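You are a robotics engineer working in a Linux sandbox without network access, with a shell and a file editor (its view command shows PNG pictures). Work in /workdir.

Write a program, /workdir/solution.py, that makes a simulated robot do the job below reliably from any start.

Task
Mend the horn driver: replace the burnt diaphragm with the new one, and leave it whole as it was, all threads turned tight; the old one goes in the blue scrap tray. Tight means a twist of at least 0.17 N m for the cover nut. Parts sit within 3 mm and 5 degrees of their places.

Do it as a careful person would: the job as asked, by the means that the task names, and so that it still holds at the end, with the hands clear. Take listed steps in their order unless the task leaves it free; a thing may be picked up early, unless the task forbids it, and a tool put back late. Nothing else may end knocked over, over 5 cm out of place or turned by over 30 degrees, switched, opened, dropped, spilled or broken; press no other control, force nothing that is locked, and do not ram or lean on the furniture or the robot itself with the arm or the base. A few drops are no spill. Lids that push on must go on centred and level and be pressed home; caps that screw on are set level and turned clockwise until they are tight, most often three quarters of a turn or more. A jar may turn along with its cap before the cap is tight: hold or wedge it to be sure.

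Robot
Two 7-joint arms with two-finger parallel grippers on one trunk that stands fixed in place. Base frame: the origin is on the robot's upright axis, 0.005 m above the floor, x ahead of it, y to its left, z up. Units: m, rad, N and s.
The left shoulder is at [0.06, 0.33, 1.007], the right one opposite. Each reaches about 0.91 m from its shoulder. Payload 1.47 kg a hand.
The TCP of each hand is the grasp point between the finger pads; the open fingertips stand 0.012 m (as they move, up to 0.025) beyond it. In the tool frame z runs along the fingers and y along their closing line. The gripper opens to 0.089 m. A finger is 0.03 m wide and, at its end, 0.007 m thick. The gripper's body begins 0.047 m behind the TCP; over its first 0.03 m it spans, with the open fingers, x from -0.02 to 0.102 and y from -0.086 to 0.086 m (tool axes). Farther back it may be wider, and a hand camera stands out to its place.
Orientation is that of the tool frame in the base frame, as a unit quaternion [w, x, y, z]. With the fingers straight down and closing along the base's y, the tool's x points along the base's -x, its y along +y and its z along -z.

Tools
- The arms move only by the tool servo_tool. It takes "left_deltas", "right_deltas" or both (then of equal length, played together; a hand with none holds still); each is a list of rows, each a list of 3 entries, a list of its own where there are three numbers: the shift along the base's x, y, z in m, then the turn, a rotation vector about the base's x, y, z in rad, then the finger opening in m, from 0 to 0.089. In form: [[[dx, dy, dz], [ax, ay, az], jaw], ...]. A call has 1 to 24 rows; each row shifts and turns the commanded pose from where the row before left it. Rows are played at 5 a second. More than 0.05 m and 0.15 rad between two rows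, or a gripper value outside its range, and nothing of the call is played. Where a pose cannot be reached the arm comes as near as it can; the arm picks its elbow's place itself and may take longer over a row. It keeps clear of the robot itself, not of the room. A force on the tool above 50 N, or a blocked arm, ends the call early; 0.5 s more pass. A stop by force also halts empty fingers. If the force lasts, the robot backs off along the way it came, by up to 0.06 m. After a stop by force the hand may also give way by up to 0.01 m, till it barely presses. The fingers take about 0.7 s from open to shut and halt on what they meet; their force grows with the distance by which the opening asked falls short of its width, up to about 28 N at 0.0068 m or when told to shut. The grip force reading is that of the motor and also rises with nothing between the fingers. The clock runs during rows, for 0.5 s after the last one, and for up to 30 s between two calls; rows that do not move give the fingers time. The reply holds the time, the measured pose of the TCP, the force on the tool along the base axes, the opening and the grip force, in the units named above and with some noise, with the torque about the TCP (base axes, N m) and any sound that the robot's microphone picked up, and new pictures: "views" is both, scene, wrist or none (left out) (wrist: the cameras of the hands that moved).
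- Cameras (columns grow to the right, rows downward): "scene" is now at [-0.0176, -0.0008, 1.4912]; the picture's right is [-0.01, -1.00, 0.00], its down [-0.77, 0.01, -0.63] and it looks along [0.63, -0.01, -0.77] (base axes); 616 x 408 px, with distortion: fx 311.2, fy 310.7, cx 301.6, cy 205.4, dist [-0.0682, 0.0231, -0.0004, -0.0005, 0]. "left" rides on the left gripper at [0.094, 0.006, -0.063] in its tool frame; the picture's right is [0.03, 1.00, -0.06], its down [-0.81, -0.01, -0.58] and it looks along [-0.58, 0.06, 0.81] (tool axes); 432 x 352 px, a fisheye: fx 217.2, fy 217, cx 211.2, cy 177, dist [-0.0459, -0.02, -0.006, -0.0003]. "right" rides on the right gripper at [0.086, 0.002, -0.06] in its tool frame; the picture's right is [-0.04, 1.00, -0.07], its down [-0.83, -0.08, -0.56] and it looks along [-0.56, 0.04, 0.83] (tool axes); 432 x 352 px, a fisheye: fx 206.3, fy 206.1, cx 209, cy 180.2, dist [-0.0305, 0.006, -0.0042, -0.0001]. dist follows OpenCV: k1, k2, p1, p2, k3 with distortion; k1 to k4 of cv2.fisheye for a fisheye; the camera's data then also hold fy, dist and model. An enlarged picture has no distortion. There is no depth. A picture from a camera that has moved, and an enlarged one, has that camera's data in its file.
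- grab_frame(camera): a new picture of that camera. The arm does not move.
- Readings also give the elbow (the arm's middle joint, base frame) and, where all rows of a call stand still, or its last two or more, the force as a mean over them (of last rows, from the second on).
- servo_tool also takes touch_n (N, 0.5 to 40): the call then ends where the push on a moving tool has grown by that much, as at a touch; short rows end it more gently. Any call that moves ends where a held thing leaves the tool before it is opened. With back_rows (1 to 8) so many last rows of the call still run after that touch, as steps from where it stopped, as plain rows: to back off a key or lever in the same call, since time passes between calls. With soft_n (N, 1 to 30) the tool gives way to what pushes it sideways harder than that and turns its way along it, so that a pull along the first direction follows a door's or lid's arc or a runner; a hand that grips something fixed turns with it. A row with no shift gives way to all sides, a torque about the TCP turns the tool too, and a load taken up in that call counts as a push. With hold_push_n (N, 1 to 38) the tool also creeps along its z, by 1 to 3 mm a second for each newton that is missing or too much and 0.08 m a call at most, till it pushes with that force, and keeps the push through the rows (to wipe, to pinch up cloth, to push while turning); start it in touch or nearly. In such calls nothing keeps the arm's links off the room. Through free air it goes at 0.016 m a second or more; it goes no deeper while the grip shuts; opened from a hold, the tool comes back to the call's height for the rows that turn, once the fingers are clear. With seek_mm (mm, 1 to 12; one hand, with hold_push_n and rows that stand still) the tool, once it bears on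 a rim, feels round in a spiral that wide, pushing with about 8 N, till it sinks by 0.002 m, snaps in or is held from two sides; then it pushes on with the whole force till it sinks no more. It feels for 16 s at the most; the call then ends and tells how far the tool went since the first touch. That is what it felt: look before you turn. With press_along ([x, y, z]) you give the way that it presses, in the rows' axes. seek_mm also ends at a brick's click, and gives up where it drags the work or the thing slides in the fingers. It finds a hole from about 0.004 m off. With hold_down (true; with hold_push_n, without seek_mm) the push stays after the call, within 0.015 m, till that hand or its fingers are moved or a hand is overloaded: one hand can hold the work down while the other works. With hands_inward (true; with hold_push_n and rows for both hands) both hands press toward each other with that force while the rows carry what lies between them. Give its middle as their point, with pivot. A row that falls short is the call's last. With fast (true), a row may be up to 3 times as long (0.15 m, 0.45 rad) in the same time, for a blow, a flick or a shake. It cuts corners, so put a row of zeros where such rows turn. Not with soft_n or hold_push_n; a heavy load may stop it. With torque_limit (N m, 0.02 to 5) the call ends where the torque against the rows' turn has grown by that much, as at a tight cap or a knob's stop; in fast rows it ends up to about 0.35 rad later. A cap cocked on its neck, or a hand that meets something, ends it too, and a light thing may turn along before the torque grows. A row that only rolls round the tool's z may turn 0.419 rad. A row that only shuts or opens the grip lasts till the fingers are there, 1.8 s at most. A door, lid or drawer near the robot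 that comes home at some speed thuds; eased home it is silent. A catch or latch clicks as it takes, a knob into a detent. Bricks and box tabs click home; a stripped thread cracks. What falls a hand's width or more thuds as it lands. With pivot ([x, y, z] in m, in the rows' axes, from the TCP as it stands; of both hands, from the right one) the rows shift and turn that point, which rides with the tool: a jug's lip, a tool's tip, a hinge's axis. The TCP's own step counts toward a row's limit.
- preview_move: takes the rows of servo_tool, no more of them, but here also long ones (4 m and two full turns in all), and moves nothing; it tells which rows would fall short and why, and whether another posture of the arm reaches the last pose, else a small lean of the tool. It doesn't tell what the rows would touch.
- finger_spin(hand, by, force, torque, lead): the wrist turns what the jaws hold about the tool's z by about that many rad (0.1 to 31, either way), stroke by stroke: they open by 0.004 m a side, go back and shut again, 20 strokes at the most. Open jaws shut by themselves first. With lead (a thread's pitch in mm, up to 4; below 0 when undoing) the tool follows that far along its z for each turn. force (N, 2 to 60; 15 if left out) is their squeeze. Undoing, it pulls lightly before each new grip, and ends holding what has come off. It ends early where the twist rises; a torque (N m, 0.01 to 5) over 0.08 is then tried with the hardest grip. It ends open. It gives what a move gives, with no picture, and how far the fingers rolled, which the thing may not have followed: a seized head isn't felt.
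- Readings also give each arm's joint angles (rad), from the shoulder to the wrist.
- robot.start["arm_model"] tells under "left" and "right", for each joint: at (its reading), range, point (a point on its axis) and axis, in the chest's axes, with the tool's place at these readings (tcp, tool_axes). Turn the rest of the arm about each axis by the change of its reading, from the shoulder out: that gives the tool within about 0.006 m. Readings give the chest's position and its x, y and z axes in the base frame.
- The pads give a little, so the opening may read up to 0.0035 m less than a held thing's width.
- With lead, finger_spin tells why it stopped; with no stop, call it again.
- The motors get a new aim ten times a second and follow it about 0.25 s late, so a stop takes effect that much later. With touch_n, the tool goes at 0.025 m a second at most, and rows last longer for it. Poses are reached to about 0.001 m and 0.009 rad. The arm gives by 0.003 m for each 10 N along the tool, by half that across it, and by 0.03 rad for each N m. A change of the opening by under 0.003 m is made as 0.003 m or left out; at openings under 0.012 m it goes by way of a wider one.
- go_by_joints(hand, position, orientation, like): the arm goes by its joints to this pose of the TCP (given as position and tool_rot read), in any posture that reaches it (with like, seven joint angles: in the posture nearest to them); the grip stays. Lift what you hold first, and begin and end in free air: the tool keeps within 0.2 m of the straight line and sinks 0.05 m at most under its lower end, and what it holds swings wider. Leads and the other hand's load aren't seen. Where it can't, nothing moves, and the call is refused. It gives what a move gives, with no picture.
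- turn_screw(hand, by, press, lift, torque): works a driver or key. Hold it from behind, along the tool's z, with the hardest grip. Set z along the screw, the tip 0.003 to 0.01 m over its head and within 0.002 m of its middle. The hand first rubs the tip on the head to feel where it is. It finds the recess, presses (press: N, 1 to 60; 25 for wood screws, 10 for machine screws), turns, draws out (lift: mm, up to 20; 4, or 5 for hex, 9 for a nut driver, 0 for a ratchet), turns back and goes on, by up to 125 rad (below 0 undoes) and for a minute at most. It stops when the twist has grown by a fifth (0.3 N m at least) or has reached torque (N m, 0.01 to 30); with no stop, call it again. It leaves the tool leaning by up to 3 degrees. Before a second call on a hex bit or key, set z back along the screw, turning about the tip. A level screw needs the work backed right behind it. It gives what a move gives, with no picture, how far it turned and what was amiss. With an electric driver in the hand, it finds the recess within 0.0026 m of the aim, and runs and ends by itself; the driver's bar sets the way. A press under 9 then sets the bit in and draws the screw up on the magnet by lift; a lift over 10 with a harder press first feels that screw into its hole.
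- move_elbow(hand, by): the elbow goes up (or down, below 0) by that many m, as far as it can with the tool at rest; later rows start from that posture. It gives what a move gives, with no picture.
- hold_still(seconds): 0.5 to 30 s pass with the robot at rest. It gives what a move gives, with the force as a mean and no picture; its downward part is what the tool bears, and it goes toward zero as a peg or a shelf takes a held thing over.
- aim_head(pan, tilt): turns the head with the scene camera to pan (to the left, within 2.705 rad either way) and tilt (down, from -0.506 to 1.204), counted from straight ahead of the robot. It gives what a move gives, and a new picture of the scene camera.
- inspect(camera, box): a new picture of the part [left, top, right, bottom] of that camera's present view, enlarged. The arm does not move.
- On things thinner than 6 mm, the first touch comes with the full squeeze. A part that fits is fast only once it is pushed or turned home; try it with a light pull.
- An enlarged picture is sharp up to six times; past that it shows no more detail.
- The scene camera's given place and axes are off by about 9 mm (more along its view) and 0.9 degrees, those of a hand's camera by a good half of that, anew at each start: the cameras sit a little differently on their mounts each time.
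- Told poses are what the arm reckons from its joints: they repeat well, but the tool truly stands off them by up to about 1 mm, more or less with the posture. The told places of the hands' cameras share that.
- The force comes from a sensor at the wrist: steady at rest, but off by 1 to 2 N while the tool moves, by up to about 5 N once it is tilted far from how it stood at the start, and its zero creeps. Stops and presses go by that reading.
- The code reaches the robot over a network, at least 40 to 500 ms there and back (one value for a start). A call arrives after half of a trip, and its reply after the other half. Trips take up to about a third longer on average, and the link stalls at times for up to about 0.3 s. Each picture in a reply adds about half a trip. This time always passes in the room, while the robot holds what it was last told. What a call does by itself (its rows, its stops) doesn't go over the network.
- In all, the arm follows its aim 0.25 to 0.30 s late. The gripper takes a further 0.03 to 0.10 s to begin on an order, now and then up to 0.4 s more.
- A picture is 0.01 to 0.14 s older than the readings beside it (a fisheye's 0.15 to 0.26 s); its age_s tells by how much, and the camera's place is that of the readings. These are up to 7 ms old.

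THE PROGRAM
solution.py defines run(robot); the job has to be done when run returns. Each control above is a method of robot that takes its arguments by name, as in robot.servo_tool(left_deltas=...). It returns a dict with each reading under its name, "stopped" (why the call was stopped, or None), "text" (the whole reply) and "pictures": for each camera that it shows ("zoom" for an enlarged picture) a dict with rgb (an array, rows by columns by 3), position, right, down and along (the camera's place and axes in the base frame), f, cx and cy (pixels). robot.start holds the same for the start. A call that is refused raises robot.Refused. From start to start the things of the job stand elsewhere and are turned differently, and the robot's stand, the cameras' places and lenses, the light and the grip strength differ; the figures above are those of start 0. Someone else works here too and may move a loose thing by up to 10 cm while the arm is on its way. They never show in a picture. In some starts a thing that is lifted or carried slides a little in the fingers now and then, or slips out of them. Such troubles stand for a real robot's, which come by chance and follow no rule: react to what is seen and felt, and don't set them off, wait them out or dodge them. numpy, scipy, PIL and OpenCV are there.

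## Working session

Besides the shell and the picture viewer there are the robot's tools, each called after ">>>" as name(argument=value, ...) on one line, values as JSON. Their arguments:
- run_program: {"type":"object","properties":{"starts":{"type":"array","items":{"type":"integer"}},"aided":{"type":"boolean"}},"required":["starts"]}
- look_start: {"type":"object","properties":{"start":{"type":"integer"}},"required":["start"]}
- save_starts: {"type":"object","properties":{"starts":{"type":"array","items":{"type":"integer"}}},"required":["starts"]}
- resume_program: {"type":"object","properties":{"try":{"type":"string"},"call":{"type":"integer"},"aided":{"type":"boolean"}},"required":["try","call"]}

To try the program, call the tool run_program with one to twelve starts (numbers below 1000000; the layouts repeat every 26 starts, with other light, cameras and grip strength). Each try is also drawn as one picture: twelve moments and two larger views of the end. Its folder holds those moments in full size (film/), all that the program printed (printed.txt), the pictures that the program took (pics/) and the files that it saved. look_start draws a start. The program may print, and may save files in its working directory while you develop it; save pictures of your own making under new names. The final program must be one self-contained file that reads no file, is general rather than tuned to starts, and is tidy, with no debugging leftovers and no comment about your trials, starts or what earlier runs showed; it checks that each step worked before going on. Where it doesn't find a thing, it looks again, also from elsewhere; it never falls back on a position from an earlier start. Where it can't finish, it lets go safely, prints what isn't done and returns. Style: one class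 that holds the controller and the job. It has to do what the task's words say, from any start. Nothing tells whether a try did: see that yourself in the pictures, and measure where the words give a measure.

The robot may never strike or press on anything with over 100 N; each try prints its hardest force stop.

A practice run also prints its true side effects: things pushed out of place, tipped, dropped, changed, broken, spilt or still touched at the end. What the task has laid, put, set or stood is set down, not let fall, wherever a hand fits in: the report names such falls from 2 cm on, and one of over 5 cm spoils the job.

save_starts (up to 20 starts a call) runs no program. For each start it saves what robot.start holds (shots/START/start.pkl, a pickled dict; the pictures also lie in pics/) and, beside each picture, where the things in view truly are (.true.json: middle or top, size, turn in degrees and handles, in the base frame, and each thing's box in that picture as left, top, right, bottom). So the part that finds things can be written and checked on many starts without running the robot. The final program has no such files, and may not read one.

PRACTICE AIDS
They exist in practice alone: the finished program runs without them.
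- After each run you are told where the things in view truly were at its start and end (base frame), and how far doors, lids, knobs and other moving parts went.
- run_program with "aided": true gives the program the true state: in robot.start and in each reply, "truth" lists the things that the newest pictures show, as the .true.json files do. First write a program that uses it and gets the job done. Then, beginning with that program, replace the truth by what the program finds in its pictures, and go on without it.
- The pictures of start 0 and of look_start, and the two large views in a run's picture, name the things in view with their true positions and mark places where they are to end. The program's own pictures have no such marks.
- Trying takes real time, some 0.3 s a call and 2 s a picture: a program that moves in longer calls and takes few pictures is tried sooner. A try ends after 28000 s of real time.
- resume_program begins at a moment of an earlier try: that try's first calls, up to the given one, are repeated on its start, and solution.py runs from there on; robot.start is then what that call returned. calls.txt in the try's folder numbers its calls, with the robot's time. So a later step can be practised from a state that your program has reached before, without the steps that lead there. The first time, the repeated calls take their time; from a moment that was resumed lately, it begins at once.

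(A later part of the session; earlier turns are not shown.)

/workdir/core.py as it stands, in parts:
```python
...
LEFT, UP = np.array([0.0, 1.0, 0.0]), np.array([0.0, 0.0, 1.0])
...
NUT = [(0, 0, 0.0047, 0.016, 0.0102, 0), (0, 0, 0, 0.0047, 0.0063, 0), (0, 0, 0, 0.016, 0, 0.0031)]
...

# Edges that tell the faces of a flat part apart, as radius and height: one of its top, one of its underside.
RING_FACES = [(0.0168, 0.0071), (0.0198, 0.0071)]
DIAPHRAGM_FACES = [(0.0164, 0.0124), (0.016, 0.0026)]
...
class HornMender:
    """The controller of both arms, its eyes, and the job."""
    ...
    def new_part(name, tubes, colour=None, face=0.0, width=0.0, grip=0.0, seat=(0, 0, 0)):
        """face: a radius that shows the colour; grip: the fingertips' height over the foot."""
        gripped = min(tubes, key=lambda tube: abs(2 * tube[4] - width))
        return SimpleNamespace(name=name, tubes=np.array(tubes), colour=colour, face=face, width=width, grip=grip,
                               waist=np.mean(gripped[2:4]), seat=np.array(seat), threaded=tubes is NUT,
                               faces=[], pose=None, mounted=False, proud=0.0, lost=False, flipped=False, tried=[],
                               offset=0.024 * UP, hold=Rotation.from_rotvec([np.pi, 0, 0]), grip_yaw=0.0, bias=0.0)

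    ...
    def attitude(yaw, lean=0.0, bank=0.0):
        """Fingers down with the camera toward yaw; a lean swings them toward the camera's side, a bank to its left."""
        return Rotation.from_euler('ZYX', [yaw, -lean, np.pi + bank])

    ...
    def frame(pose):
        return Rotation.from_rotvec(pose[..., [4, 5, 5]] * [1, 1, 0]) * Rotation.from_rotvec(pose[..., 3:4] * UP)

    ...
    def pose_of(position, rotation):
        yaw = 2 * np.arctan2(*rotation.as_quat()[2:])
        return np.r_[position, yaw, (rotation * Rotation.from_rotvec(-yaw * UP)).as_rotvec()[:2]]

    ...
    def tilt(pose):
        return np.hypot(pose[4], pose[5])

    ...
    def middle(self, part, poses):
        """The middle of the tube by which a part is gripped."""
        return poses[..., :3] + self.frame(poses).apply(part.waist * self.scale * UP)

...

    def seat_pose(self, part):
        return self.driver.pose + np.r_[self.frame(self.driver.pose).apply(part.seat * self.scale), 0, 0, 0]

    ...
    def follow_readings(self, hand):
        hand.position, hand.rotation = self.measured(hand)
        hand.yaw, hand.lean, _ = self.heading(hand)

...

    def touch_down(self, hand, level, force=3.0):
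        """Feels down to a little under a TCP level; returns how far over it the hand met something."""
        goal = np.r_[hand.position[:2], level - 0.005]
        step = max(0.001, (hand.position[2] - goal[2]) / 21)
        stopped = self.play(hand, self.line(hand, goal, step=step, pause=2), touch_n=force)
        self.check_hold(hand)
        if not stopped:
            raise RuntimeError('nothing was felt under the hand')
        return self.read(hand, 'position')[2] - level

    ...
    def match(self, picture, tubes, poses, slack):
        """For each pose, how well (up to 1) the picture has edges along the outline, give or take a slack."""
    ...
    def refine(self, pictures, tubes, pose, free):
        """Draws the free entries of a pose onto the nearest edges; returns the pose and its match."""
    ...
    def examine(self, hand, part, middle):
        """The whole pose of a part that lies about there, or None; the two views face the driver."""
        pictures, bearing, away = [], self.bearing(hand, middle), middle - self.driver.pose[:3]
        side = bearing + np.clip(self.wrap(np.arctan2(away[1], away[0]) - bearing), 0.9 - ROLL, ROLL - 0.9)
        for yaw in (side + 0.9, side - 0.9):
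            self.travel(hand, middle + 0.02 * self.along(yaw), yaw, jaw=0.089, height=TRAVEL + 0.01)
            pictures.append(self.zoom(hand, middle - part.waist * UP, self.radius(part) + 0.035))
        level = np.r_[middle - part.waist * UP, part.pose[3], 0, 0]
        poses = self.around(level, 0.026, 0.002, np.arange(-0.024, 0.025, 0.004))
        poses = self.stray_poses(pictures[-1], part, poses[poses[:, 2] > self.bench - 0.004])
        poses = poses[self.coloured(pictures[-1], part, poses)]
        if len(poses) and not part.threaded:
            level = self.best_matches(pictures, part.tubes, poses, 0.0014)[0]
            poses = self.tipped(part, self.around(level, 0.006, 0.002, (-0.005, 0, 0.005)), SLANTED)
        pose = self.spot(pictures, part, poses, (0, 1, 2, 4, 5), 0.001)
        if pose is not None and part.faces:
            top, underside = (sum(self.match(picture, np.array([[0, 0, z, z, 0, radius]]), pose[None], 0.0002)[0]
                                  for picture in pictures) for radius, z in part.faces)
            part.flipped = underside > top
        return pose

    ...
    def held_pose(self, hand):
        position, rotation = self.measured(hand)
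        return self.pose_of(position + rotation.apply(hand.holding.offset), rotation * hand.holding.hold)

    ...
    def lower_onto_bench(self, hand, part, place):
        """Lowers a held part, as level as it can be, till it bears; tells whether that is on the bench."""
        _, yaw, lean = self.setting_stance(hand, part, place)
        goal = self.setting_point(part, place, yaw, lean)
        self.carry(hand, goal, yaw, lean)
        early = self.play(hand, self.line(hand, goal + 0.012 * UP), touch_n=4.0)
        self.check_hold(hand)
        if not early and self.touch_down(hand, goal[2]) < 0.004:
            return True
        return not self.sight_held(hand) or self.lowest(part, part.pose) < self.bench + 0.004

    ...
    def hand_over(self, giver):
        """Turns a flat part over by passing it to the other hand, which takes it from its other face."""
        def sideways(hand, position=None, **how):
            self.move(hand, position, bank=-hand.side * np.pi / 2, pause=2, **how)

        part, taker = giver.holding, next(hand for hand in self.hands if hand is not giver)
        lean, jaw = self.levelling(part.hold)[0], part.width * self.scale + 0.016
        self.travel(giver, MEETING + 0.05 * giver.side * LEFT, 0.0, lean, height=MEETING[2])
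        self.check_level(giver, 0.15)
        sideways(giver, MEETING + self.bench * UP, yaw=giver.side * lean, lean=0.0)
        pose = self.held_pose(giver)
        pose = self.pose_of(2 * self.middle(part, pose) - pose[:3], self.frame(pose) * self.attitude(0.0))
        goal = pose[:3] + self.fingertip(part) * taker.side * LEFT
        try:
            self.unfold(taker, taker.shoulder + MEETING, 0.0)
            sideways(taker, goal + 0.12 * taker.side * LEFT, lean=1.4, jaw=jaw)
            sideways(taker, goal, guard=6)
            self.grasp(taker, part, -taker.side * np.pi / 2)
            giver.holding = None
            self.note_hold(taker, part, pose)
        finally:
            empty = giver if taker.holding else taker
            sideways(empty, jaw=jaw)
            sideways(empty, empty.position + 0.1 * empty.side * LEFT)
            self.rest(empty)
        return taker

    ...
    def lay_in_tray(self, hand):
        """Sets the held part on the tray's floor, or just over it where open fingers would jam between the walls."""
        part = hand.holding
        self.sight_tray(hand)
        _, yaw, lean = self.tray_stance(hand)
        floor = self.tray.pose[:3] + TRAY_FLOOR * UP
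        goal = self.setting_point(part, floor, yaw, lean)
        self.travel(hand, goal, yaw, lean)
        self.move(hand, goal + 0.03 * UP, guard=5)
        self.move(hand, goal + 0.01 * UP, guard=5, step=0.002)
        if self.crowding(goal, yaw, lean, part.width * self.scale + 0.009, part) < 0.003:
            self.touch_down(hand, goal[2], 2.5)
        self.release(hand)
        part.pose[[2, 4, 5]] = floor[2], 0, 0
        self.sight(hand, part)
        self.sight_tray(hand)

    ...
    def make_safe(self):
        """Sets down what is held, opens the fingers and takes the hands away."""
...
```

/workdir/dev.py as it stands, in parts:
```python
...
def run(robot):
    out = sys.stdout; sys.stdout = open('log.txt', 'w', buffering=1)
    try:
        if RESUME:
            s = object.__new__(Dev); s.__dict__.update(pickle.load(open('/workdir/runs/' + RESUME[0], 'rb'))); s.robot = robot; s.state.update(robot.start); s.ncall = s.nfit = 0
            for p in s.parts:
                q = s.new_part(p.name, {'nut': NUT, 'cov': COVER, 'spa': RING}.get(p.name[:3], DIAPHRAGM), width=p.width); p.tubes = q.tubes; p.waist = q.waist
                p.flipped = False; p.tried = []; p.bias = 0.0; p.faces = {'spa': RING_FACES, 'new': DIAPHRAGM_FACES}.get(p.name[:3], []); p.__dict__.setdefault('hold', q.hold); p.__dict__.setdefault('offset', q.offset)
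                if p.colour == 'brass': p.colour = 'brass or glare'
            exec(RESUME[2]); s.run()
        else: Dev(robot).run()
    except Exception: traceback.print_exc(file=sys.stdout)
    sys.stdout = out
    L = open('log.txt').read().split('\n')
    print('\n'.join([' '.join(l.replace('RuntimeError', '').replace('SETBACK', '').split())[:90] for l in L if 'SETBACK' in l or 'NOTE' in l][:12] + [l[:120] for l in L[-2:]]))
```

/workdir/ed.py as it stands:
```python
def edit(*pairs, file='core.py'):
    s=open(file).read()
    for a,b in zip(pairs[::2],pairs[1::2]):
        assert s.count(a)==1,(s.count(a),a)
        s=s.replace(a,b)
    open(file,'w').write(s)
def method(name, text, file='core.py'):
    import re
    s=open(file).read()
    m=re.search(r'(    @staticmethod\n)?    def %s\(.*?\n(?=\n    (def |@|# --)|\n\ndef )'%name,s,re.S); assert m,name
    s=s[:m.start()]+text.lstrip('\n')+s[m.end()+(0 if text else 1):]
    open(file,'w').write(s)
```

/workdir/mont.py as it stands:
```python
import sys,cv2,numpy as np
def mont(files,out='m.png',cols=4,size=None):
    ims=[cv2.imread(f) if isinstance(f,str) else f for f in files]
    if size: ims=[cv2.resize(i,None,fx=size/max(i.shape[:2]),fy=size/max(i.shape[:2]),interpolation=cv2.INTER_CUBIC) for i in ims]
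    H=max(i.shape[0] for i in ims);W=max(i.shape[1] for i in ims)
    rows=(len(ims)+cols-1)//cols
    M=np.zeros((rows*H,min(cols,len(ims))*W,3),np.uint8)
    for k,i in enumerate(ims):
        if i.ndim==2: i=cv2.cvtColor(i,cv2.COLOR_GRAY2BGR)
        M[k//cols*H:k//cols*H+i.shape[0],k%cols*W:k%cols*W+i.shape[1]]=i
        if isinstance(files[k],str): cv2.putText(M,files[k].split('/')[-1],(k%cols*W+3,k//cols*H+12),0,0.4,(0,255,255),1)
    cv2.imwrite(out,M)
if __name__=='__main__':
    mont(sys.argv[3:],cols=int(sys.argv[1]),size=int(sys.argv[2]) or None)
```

```bash
cd /workdir && cat lg.sh; ./lg.sh 054_102 436 462 190
```

```text
#!/bin/bash
# lg.sh run_start from to [width]
awk -v a=$2 -v b=$3 '$1>=a && $1<=b' runs/${1/_/_start}/log.txt | sed 's/ q \[[^]]*\]//; s/  */ /g; s/, /,/g; s/stopped in row//; s/(\(left\|right\) hand)//' | grep -v '> stance\|< touch\|> stroke_y\|> free_pl' | sed 's/ M \[[^]]*\]//' | cut -c1-${4:-150}
 436 1040.1 . l 3 {} [0.6243,0.5107,0.8931] F [-0.3,0.4,-0.1] w 0.0304 0.1 
 437 1045.8 . l 21 {} [0.6434,0.5166,0.993] F [-0.5,0.3,-0.2] w 0.0887 0.0 
 438 1045.8 fit#106 search nut 2 (0,1) [0.6264 0.5114 0.7535 2.6666 0. 0. ] score 0.88 err [2.4 1.4 0.5] tilt 180
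 438 1045.8 > examine left nut 2 [0.6264 0.5114 0.764 ]
 439 1056.3 . l 21 {} [0.6087,0.5207,0.9034] F [-0.4,0.1,-0.1] w 0.0887 0.0 
 441 1060.5 . l 16 {} [0.6398,0.5268,0.9036] F [-0.3,0.2,-0.2] w 0.0887 0.1 
 442 1060.5 fit#107 examine nut 2 (0,1,2,4,5) [0.6245 0.5109 0.7498 2.6666 0.0117 0.0248] score 0.66 err [ 0.5 0.9 -3.2] tilt 180
 442 1060.5 < examine [0.6245 0.5109 0.7498 2.6666 0.0117 0.0248]
 442 1060.5 > pick left nut 2
 442 1060.5 > reach_for left nut 2 -2.0076 0.0
 443 1073.0 . l 24 {} [0.6244,0.5114,0.8936] F [-0.1,0.3,-0.2] w 0.0332 0.1 
 444 1073.9 . l 1 {} [0.6244,0.5115,0.8936] F [-0.3,0.2,-0.1] w 0.0332 0.0 
 445 1078.8 . l 5 {'touch_n': 6} [0.6244,0.5113,0.7993] F [-0.3,0.3,0.0] w 0.0332 0.1 
 446 1080.1 . l 3 {} [0.6245,0.5112,0.7994] F [-0.3,0.4,-0.1] w 0.0332 0.1 
 447 1082.8 . l 10 {'touch_n': 6} [0.625,0.5108,0.7786] F [-0.8,0.3,2.0] w 0.0332 0.9 
 448 1084.6 . l 3 {} [0.6245,0.5107,0.7791] F [0.5,0.6,2.5] w 0.0207 27.3 
 449 1086.5 . l 6 {'touch_n': 14} [0.6248,0.5107,0.803] F [-0.3,0.1,-0.6] w 0.0207 27.6 
 449 1086.5 > put_down left 
 449 1086.5 > lower_onto_bench left nut 2 [0.625 0.51 0.7535]
 450 1087.6 . l 1 {'touch_n': 8} [0.6246,0.5106,0.8078] F [-0.5,0.3,-0.5] w 0.0207 27.2 
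 451 1088.5 . l 1 {'touch_n': 8} [0.6254,0.5098,0.813] F [-0.3,0.4,-0.5] w 0.0207 27.1 
 452 1090.0 . l 1 {'touch_n': 4.0} [0.6253,0.5098,0.7952] F [-0.4,0.4,-0.4] w 0.0207 26.9 
 452 1090.0 > touch_down left 0.7831
 453 1094.8 . l 20 {'touch_n': 3.0} [0.6253,0.5103,0.7791] F [-0.8,0.2,2.4] w 0.0207 27.5 
 453 1094.8 SETBACK touch_down RuntimeError('nothing was felt under the hand')
 453 1094.8 > make_safe
 454 1096.7 . l 6 {'touch_n': 18} [0.6246,0.5097,0.7979] F [-0.5,0.2,-0.6] w 0.0207 26.4 
 454 1096.7 > put_down left
 454 1096.7 > lower_onto_bench left nut 2 [0.625 0.51 0.7535]
 455 1097.8 . l 1 {'touch_n': 8} [0.6246,0.5097,0.8027] F [-0.6,0.5,-0.5] w 0.0207 26.8 
 456 1098.9 . l 1 {'touch_n': 8} [0.625,0.5099,0.813] F [-0.6,0.4,-0.4] w 0.0207 27.2 
 457 1100.4 . l 1 {'touch_n': 4.0} [0.6251,0.5096,0.795] F [-0.2,0.4,-0.2] w 0.0207 26.9 
 457 1100.4 > touch_down left 0.7831
 458 1105.1 . l 20 {'touch_n': 3.0} [0.6253,0.5102,0.7792] F [-0.7,0.2,1.8] w 0.0207 26.7 
 458 1105.1 SETBACK touch_down RuntimeError('nothing was felt under the hand')
 458 1105.1 > make_safe
 459 1107.1 . l 6 {'touch_n': 18} [0.6248,0.5097,0.798] F [-0.4,0.4,-0.4] w 0.0207 27.1 
 459 1107.1 > put_down left
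 459 1107.1 > lower_onto_bench left nut 2 [0.625 0.51 0.7535]
 460 1108.1 . l 1 {'touch_n': 8} [0.6248,0.5101,0.8028] F [-0.6,0.2,-0.7] w 0.0207 26.9 
 461 1109.2 . l 1 {'touch_n': 8} [0.625,0.5099,0.813] F [-0.4,0.6,-0.6] w 0.0207 27.1 
 462 1110.7 . l 1 {'touch_n': 4.0} [0.625,0.5099,0.7949] F [-0.6,0.3,-0.3] w 0.0207 27.1 
 462 1110.7 > touch_down left 0.7831
```

```bash
cd /workdir && awk '$1>=336 && $1<=690' runs/054_start102/log.txt | grep "SETBACK\|< examine\|> reach_for\|> lower_onto_bench\|> search" | cut -c1-140 | tr -s ' ' | head -50
```

```text
 338 749.0 SETBACK lower_onto_seat RuntimeError('the nut 2 slipped out of the fingers')
 342 755.8 > search nut 2
 349 775.6 < examine [0.558 0.4752 0.7496 0.3073 0.0169 0.0105]
 362 820.7 < examine [0.5584 0.4753 0.7497 0.3073 0.0183 0.0058]
 386 896.7 < examine [ 0.5584 0.4753 0.7494 0.3073 0.0261 -0.002 ]
 392 910.8 SETBACK search RuntimeError('the nut 2 was not found')
 392 910.8 > search nut 2
 399 940.4 < examine [0.5582 0.4753 0.7497 0.3073 0.0169 0.0125]
 399 940.4 > reach_for left nut 2 1.7689 0.0
 409 968.1 SETBACK pick RuntimeError('the nut 2 slipped out of the fingers')
 414 974.9 > search nut 2
 421 993.1 < examine [ 0.5643 0.4763 0.7499 0.3073 0.0159 -0.0006]
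 421 993.1 > reach_for left nut 2 1.7673 0.0
 428 1016.4 > lower_onto_bench left nut 2 [0.625 0.51 0.7535]
 435 1038.0 > search nut 2
 442 1060.5 < examine [0.6245 0.5109 0.7498 2.6666 0.0117 0.0248]
 442 1060.5 > reach_for left nut 2 -2.0076 0.0
 449 1086.5 > lower_onto_bench left nut 2 [0.625 0.51 0.7535]
 453 1094.8 SETBACK touch_down RuntimeError('nothing was felt under the hand')
 454 1096.7 > lower_onto_bench left nut 2 [0.625 0.51 0.7535]
 458 1105.1 SETBACK touch_down RuntimeError('nothing was felt under the hand')
 459 1107.1 > lower_onto_bench left nut 2 [0.625 0.51 0.7535]
 468 1125.5 > search nut 2
 475 1145.6 < examine [ 0.6248 0.5097 0.7494 2.6666 0.0086 -0.0001]
 484 1175.9 < examine [ 0.6251 0.5097 0.7495 2.6666 0.0258 -0.0043]
 490 1206.4 < examine [0.625 0.5097 0.7494 2.6666 0.0198 0.0145]
 504 1220.2 SETBACK search RuntimeError('the nut 2 was not found')
 504 1220.2 > search nut 2
 511 1276.4 < examine [0.6249 0.5096 0.7493 2.6666 0.0176 0.0168]
 520 1307.5 < examine [ 0.6254 0.51 0.7495 2.6666 0.0285 -0.0129]
 526 1337.8 < examine [0.6251 0.5096 0.7491 2.6666 0.0208 0.0024]
 540 1352.2 SETBACK search RuntimeError('the nut 2 was not found')
 540 1352.2 > search nut 2
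 547 1412.1 < examine [0.6251 0.5098 0.7497 2.6666 0.0217 0.0058]
 556 1445.4 < examine [ 0.6251 0.5096 0.7498 2.6666 0.015 -0.0165]
 556 1445.4 > reach_for left nut 2 -1.9547 0.0
 565 1474.9 > lower_onto_bench left nut 2 [0.625 0.51 0.7535]
 571 1485.5 > search nut 2
 578 1507.8 < examine [ 0.6264 0.5101 0.7497 2.6677 0.0337 -0.002 ]
 587 1540.1 < examine [ 0.6268 0.5101 0.75 2.6677 0.021 -0.018 ]
 587 1540.1 > reach_for left nut 2 -1.9785 0.0
 594 1567.5 > lower_onto_bench left nut 2 [0.625 0.51 0.7535]
 600 1579.0 > search nut 2
 607 1600.8 < examine [ 0.6253 0.5101 0.7497 2.6677 0.0373 -0.006 ]
 616 1633.3 < examine [ 0.6252 0.5098 0.7498 2.6677 0.0121 -0.0049]
 616 1633.3 > reach_for left nut 2 -1.9547 0.0
 624 1661.9 > lower_onto_bench left nut 2 [0.625 0.51 0.7535]
 628 1669.9 SETBACK touch_down RuntimeError('nothing was felt under the hand')
 629 1671.8 > lower_onto_bench left nut 2 [0.625 0.51 0.7535]
 633 1680.1 SETBACK touch_down RuntimeError('nothing was felt under the hand')
```

```bash
cd /workdir && cat off.py | head -30; cat > ud.py <<'E'
import pickle,glob,sys,cv2,numpy as np
from core import *
from mont import mont
np.set_printoptions(precision=4,suppress=True,linewidth=200)
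def load(f):
    d=pickle.load(open(f,'rb'))
    s=object.__new__(HornMender); s.scale=d['scale']
    for p in d['pics']:
        if p['rgb'].ndim<3: p['rgb']=cv2.imdecode(p['rgb'],1)
    return s,d
def flip(s,nut,pose):
    m=s.middle(nut,pose); R=s.frame(pose)*Rotation.from_rotvec([np.pi,0,0])
    up=R.apply(UP); ax=np.cross(UP,up); ax=ax/np.linalg.norm(ax)*np.arccos(up[2])
    return np.r_[2*m-pose[:3],0,ax[:2]]
if __name__=='__main__':
    nut=HornMender.new_part('n',NUT,width=0.021); ims=[]
    for f in sorted(glob.glob('runs/0[2-9]*/f*.pkl')):
        d=pickle.load(open(f,'rb'))
        if d['who']!='examine' or not d['part'].startswith('nut'): continue
        T=[t for t in d['truth'] if 'cover nut' in t['name'] and 'centre' in t]
        if not T: continue
        s,d=load(f); pose=d['pose']; m=s.middle(nut,pose)
        t=min(T,key=lambda t:np.linalg.norm(m[:2]-t['centre'][:2]))
        if np.linalg.norm(m[:2]-t['centre'][:2])>0.005 or 10<t['tilt']<170 or 0.3<s.tilt(pose)<2.8: continue
        a=pose if s.tilt(pose)<1 else flip(s,nut,pose); b=flip(s,nut,a)
        sc=lambda tubes,p,sl=0.0005: np.mean([s.match(P,np.array(tubes),p[None],sl)[0] for P in d['pics']])
        z=0.016+0.0047
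        print(f[5:],int(t['tilt']),'got',int(s.tilt(pose)>1),'up %.2f down %.2f'%(sc(NUT,a),sc(NUT,b)),'bore up %.2f down %.2f'%(sc([(0,0,.016,.016,0,.0031)],a,.0003),sc([(0,0,z,z,0,.0031)],a,.0003)),'collar %.2f'%sc([(0,0,z,z,0,.0063)],a,.0003))
E
python3 ud.py > ud.txt; awk '$2>170' ud.txt | cut -c1-110 | head -40; echo; awk '$2<10' ud.txt | wc -l; awk '$2<10{print $4,$6-$8,$11-$13,$15}' ud.txt | python3 -c "
import sys,numpy as np;a=np.loadtxt(sys.stdin);print(a.min(0),np.median(a,0),a.max(0))"
```

```text
import pickle,glob,sys,numpy as np,cv2
import core
from mont import mont
np.set_printoptions(precision=4,suppress=True,linewidth=200)
def mender(scale=1.0):
    m=object.__new__(core.HornMender); m.scale=scale; return m
def load(f):
    d=pickle.load(open(f,'rb'))
    for p in d['pics']:
        p['rgb']=cv2.imdecode(p['rgb'],1); p['tints']=core.HornMender.tints(p['rgb'])-d['white']
    return d
def state(f):
    m=object.__new__(core.HornMender); m.__dict__.update(pickle.load(open(f,'rb'))); return m
def overlay(d,name='',pose=None,tubes=None,k=-1):
    m=mender(d['scale']); p=d['pics'][k]; pose=d['pose'] if pose is None else pose
    P,T=m.outline(d['tubes'] if tubes is None else tubes,pose,p); im=p['rgb'][...,::-1].copy()
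    for u in m.project(p,m.frame(pose).apply(P)+pose[:3]): cv2.circle(im,tuple(int(a) for a in u.round()),1,(0,0,255),-1)
    cv2.putText(im,'%s %s %.2f'%(name,d['who'],d['score']),(3,16),0,0.6,(0,255,255),2); return im
if __name__=='__main__':
    ims=[]
    for a in sys.argv[3:]:
        run,ns=a.split(':')
        for n in ns.split(','):
            d=load('runs/%s/f%03d.pkl'%(run.replace('_','_start'),int(n)))
            ims+=[overlay(d,run+':'+n,k=k) for k in range(len(d['pics']))]
    mont(ims,cols=int(sys.argv[1]),size=int(sys.argv[2]) or None)
027_start33/f067.pkl 180 got 1 up 0.58 down 0.61 bore up 0.13 down 0.71 collar 0.52
027_start34/f084.pkl 180 got 1 up 0.59 down 0.62 bore up 0.12 down 0.56 collar 0.52
029_start33/f002.pkl 180 got 1 up 0.58 down 0.62 bore up 0.15 down 0.71 collar 0.59
030_start33/f002.pkl 180 got 1 up 0.59 down 0.62 bore up 0.14 down 0.71 collar 0.57
031_start34/f002.pkl 180 got 1 up 0.52 down 0.57 bore up 0.14 down 0.55 collar 0.55
032_start34/f002.pkl 180 got 1 up 0.53 down 0.58 bore up 0.09 down 0.55 collar 0.55

9
[0.   0.27 0.54 0.02] [0.   0.36 0.87 0.04] [0.   0.38 0.98 0.07]Traceback (most recent call last):
  File "/workdir/ud.py", line 19, in <module>
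    if d['who']!='examine' or not d['part'].startswith('nut'): continue
       ~^^^^^^^
TypeError: tuple indices must be integers or slices, not str
```

```bash
cd /workdir && sed -i "s/f\*.pkl/f[0-9]*.pkl/" ud.py && python3 ud.py > ud.txt; awk '$2>170' ud.txt | cut -c1-110 | tail -n +7 | awk 'NR%2' | head -30; echo; awk '$2<10' ud.txt | wc -l; for c in '$2<10' '$2>170'; do awk "$c"'{print $4,$6-$8,$11-$13,$15}' ud.txt | python3 -c "
import sys,numpy as np;a=np.loadtxt(sys.stdin);print(len(a),a.min(0),np.median(a,0),a.max(0))"; done; python3 off.py 2 330 054_102:107
```

```text
050_start105/f097.pkl 180 got 1 up 0.45 down 0.52 bore up 0.17 down 0.62 collar 0.54
050_start113/f100.pkl 180 got 0 up 0.61 down 0.60 bore up 0.22 down 0.44 collar 0.39
050_start113/f106.pkl 180 got 1 up 0.57 down 0.59 bore up 0.16 down 0.58 collar 0.41
054_start102/f107.pkl 180 got 0 up 0.66 down 0.63 bore up 0.19 down 0.45 collar 0.48
054_start102/f111.pkl 180 got 0 up 0.69 down 0.65 bore up 0.18 down 0.46 collar 0.47
054_start102/f116.pkl 180 got 0 up 0.68 down 0.64 bore up 0.20 down 0.47 collar 0.47
054_start102/f120.pkl 180 got 0 up 0.69 down 0.65 bore up 0.19 down 0.46 collar 0.47
054_start102/f125.pkl 180 got 0 up 0.67 down 0.66 bore up 0.20 down 0.49 collar 0.57
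054_start102/f129.pkl 180 got 0 up 0.64 down 0.62 bore up 0.21 down 0.50 collar 0.47
054_start102/f133.pkl 180 got 0 up 0.64 down 0.62 bore up 0.18 down 0.49 collar 0.49

58
58 [ 0.    0.07 -0.04  0.  ] [0.   0.34 0.84 0.06] [0.   0.4  0.99 0.29]
26 [ 0.   -0.07 -0.58  0.39] [ 0.     0.02  -0.285  0.485] [ 1.    0.05 -0.16  0.59]
```

View /workdir/m.png

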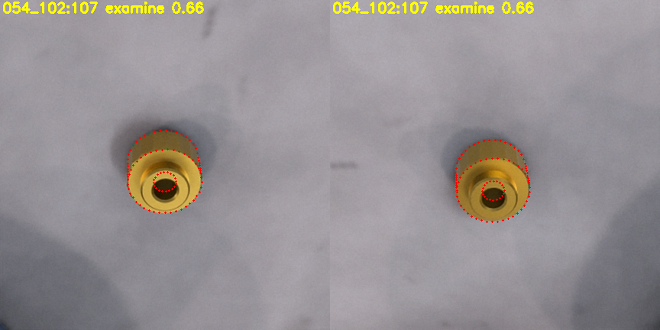

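```bash
cd /workdir && cat > ud2.py <<'E'
from ud import *
nut=HornMender.new_part('n',NUT,width=0.021)
L=[l.split() for l in open('ud.txt')]
D=[]
for l in L:
    s,d=load('runs/'+l[0]); pose=d['pose']; a=pose if s.tilt(pose)<1 else flip(s,nut,pose)
    a=s.refine(d['pics'],np.array(NUT[:1]),a,(0,1,2,4,5))[0] if len(sys.argv)>1 else a
    D.append((int(l[1])>90,s,d,a,l[0]))
sc=lambda s,d,a,r,z,sl=0.0002: np.mean([s.match(P,np.array([(0,0,z,z,0,r)]),a[None],sl)[0] for P in d['pics']])
down=[x for x in D if x[0]][::3]
for rs in (np.arange(0.0027,0.0038,0.0002),np.arange(0.0051,0.0072,0.0003)):
    R=[(np.mean([sc(s,d,a,r,z) for _,s,d,a,_ in down]),r,z) for r in rs for z in np.arange(0.0195,0.0222,0.0004)]
    print(np.array(sorted(R)[-3:]))
for k in (0,1):
    A=np.array([[sc(s,d,a,.0031,.016),sc(s,d,a,.0031,.0207),sc(s,d,a,.0063,.0207)] for u,s,d,a,_ in D if u==k])
    print(k,A.min(0),np.median(A,0),A.max(0)); m=A[:,0]-A[:,1]; print(np.sort(m)[[0,1,2,-3,-2,-1]],[x[4] for x in D if x[0]==k][m.argmin()])
E
python3 ud2.py
```

```text
[[0.9349 0.0035 0.0199]
 [0.9494 0.0033 0.0203]
 [0.9585 0.0033 0.0199]]
[[0.7913 0.0066 0.0211]
 [0.8005 0.0066 0.0215]
 [0.8041 0.0063 0.0203]]
0 [ 0.0392 -0.2512  0.0154] [ 0.984  -0.0571  0.1305] [0.9945 0.1319 0.4402]
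[-0.0626 -0.0457 -0.0045  1.2042  1.2237  1.2368] 045_start21/f020.pkl
1 [0.1184 0.6629 0.6368] [0.3024 0.8523 0.7761] [0.4438 0.962  0.8547]
[-0.7759 -0.7652 -0.7584 -0.2846 -0.2574 -0.2346] 030_start33/f002.pkl
```

```bash
cd /workdir && cat > ud3.py <<'E'
from ud import *
nut=HornMender.new_part('n',NUT,width=0.021)
sc=lambda s,d,a,r,z,sl=0.0002: np.mean([s.match(P,np.array([(0,0,z,z,0,r)]),a[None],sl)[0] for P in d['pics']])
R=[]
for l in open('ud.txt'):
    l=l.split(); s,d=load('runs/'+l[0]); pose=d['pose']; a=pose if s.tilt(pose)<1 else flip(s,nut,pose)
    R.append((int(l[1])>90,sc(s,d,a,.0031,.016),sc(s,d,a,.0033,.0201)))
    if not R[-1][0] and R[-1][1]<0.8: print(l[0],np.array(R[-1]),pose,round(d['score'],2))
R=np.array(R)
for k in (0,1): print(R[R[:,0]==k].min(0),R[R[:,0]==k].max(0))
E
python3 ud3.py;  python3 off.py 2 260 045_21:20
```

```text
031_start34/f018.pkl [0.     0.7947 0.1081] [0.7053 0.2672 0.7617 5.5788 0.0058 0.0125] 0.64
045_start21/f006.pkl [ 0.      0.6139 -0.1919] [ 0.6065  0.0896  0.8234 -0.1153  0.0204  0.0107] 0.58
045_start21/f017.pkl [0.     0.2194 0.0336] [ 0.6033  0.0051  0.8076 -0.1175 -0.0623 -0.0594] 0.32
045_start21/f020.pkl [0.     0.0428 0.0806] [ 0.6042  0.0052  0.8073 -0.1175 -0.0354 -0.1123] 0.33
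045_start21/f022.pkl [0.     0.1804 0.0819] [ 0.6031  0.0061  0.8078 -0.1175  0.0127 -0.0703] 0.32
045_start21/f027.pkl [0.     0.0798 0.0303] [ 0.6034  0.0052  0.8071 -0.1175 -0.0476 -0.0747] 0.33
045_start21/f035.pkl [0.     0.1785 0.0445] [ 0.6025  0.0053  0.8072 -0.1175 -0.0351 -0.0375] 0.32
045_start21/f039.pkl [ 0.      0.189  -0.1198] [ 0.602   0.0075  0.8041 -0.1175  0.0041 -0.0117] 0.32
045_start21/f046.pkl [ 0.      0.2026 -0.0872] [ 0.6026  0.0056  0.8098 -0.1175  0.041  -0.0048] 0.34
045_start21/f048.pkl [0.     0.1885 0.0812] [ 0.6021  0.0064  0.8078 -0.1175  0.0216 -0.0303] 0.31
045_start21/f055.pkl [0.     0.1048 0.1129] [ 0.6024  0.0066  0.8073 -0.1175  0.0256 -0.0229] 0.32
045_start21/f060.pkl [0.     0.0392 0.0447] [ 0.6034  0.0053  0.8073 -0.1175 -0.0411 -0.0759] 0.33
045_start21/f062.pkl [0.     0.1903 0.0442] [ 0.6029  0.0054  0.8072 -0.1175 -0.0445 -0.0537] 0.33
045_start21/f067.pkl [0.     0.1712 0.0756] [ 0.6037  0.0057  0.8072 -0.1175 -0.0172 -0.0788] 0.35
[ 0.      0.0392 -0.2578] [0.     0.9945 0.1455]
[1.     0.1184 0.8083] [1.     0.4438 0.9793]
```

View /workdir/m.png

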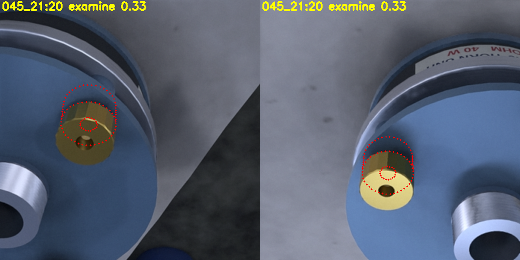

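```bash
cd /workdir && cat > p32.py <<'E'
from ed import *
edit('''# Edges that tell the faces of a flat part apart, as radius and height: one of its top, one of its underside.
''','''# Edges that tell the faces of a part apart, as radius and height: one of its top, one of its upturned underside.
NUT_FACES = [(0.0031, 0.016), (0.0033, 0.0201)]
''',
'''faces=[], pose=None, mounted=False, proud=0.0, lost=False, flipped=False, tried=[],
                               offset=0.024 * UP, hold=Rotation.from_rotvec([np.pi, 0, 0]), grip_yaw=0.0, bias=0.0)''',
'''faces=NUT_FACES if tubes is NUT else [],
                               pose=None, mounted=False, proud=0.0, lost=False, flipped=False, tried=[],
                               offset=0.024 * UP, hold=Rotation.from_rotvec([np.pi, 0, 0]), grip_yaw=0.0, bias=0.0)''',
'''    def seat_pose(self, part):''','''    def turned_over(self, part, pose):
        return self.pose_of(2 * self.middle(part, pose) - pose[:3], self.frame(pose) * self.attitude(0.0))

    def seat_pose(self, part):''',
'''        pose = self.held_pose(giver)
        pose = self.pose_of(2 * self.middle(part, pose) - pose[:3], self.frame(pose) * self.attitude(0.0))
''','''        pose = self.turned_over(part, self.held_pose(giver))
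''',
'''            part.flipped = underside > top
''','''            if not part.threaded:
                part.flipped = underside > top
            elif underside > top and self.tilt(pose) < 0.3:
                return self.turned_over(part, pose)
''',
'''    def touch_down(self, hand, level, force=3.0):
        """Feels down to a little under a TCP level; returns how far over it the hand met something."""
        goal = np.r_[hand.position[:2], level - 0.005]''',
'''    def touch_down(self, hand, level, force=3.0, depth=0.005):
        """Feels down to a depth under a TCP level; returns how far over that level the hand met something."""
        goal = np.r_[hand.position[:2], level - depth]''',
'''self.touch_down(hand, goal[2]) < 0.004''','''self.touch_down(hand, goal[2], depth=0.011) < 0.004''',
'''self.touch_down(hand, goal[2], 2.5)''','''self.touch_down(hand, goal[2], 2.5, depth=0.011)''')
E
python3 p32.py; ls runs/054_start102/s*.pkl | tail -4; cat res.txt
```

```text
runs/054_start102/s0248.pkl
runs/054_start102/s0277.pkl
runs/054_start102/s0323.pkl
runs/054_start102/s0672.pkl
RESUME=('050_start105/s0306.pkl','tighten nut 1','''
for h in s.hands: s.follow_readings(h)
s.nuts[0].lost=True; s.nuts[0].pose[:2]=s.main.position[:2]
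s.make_safe()
''')
STOP_AFTER='tighten nut 2'
```

```bash
cd /workdir && sed -i "s/{'spa': RING_FACES, /{'nut': NUT_FACES, 'spa': RING_FACES, /" dev.py && cat > res.txt <<'E'

RESUME=('054_start102/s0323.pkl','tighten nut 2','''
for h in s.hands: s.follow_readings(h)
s.nuts[1].lost=True; s.nuts[1].pose[:2]=s.main.position[:2]
s.make_safe()
''')
E
cat core.py dev.py res.txt > solution.py
```

```text
(no output)
```

>>> resume_program(try="054_start102", call=338, aided=true)

```text
start 102: the program ran to its end; ended at 1218 s after 201 calls; force stops 0; side effects: none; picture: runs/055_start102/film.png
truly, at the start (base frame, m): horn driver magnet middle [0.652, 0.375, 0.792], turned -57.0 degrees; new diaphragm middle [0.799, 0.108, 0.761], turned 156.0 degrees; throat cover middle [0.652, 0.375, 0.826], turned -57.0 degrees; cover nut middle [0.696, 0.403, 0.828], turned -102.0 degrees; cover nut middle [0.606, 0.399, 0.828], turned -57.0 degrees; cover nut middle [0.655, 0.323, 0.828], turned -57.0 degrees; blue scrap tray top [0.649, 0.135, 0.757], turned 60.0 degrees; blue scrap tray middle [0.649, 0.135, 0.764], turned 60.0 degrees; spirit bottle cap middle [0.783, 0.692, 0.883], turned -116.0 degrees; steel dish middle [0.741, 0.575, 0.771], turned -104.0 degrees
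truly, at the end (base frame, m): horn driver magnet middle [0.652, 0.375, 0.792], turned -58.0 degrees; new diaphragm middle [0.653, 0.375, 0.805], turned -154.0 degrees; throat cover middle [0.653, 0.375, 0.826], turned -58.0 degrees; cover nut middle [0.696, 0.403, 0.828], turned 61.0 degrees; cover nut middle [0.606, 0.4, 0.828], turned -17.0 degrees; cover nut middle [0.654, 0.323, 0.828], turned 132.0 degrees; burnt diaphragm middle [0.651, 0.135, 0.764], turned -119.0 degrees; blue scrap tray top [0.649, 0.135, 0.757], turned 60.0 degrees
truly, parts that move: supply volts knob turns from -135 (shut) to 135 (open) degrees: -135 at the start, -135 to -135 on the way, -135 at the end; supply power switch turns from -11 (shut) to 11 (open) degrees: -11 at the start, -11 to -11 on the way, -11 at the end; test fan turns from 0 (shut) to 360 (open) degrees: -0 at the start, -0 to -0 on the way, -0 at the end; red iron switch turns from -11 (shut) to 11 (open) degrees: -11 at the start, -11 to -11 on the way, -11 at the end
19 798.9 pick ('the nut 2 slipped out of the fingers')
The horn driver is mended.
```

```bash
cd /workdir && grep "< examine\|is tight" runs/055_start102/log.txt | tr -s ' ' | cut -c1-110; cp core.py core_bak55.py; cat core.py dev.py > solution.py
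```

```text
 11 774.0 < examine [ 0.5585 0.4747 0.7703 -4.9461 -2.1233 -2.2895]
 31 825.1 < examine [ 0.5577 0.4741 0.7699 -4.9461 3.1397 0.2264]
 50 886.3 < examine [ 0.5686 0.534 0.764 -4.4239 -1.5476 0.2835]
 73 949.4 < examine [ 0.6191 0.5245 0.7542 -5.4717 0.022 0.0084]
nut 2 is tight at 0.27 N m
nut 3 is tight at 0.30 N m
```

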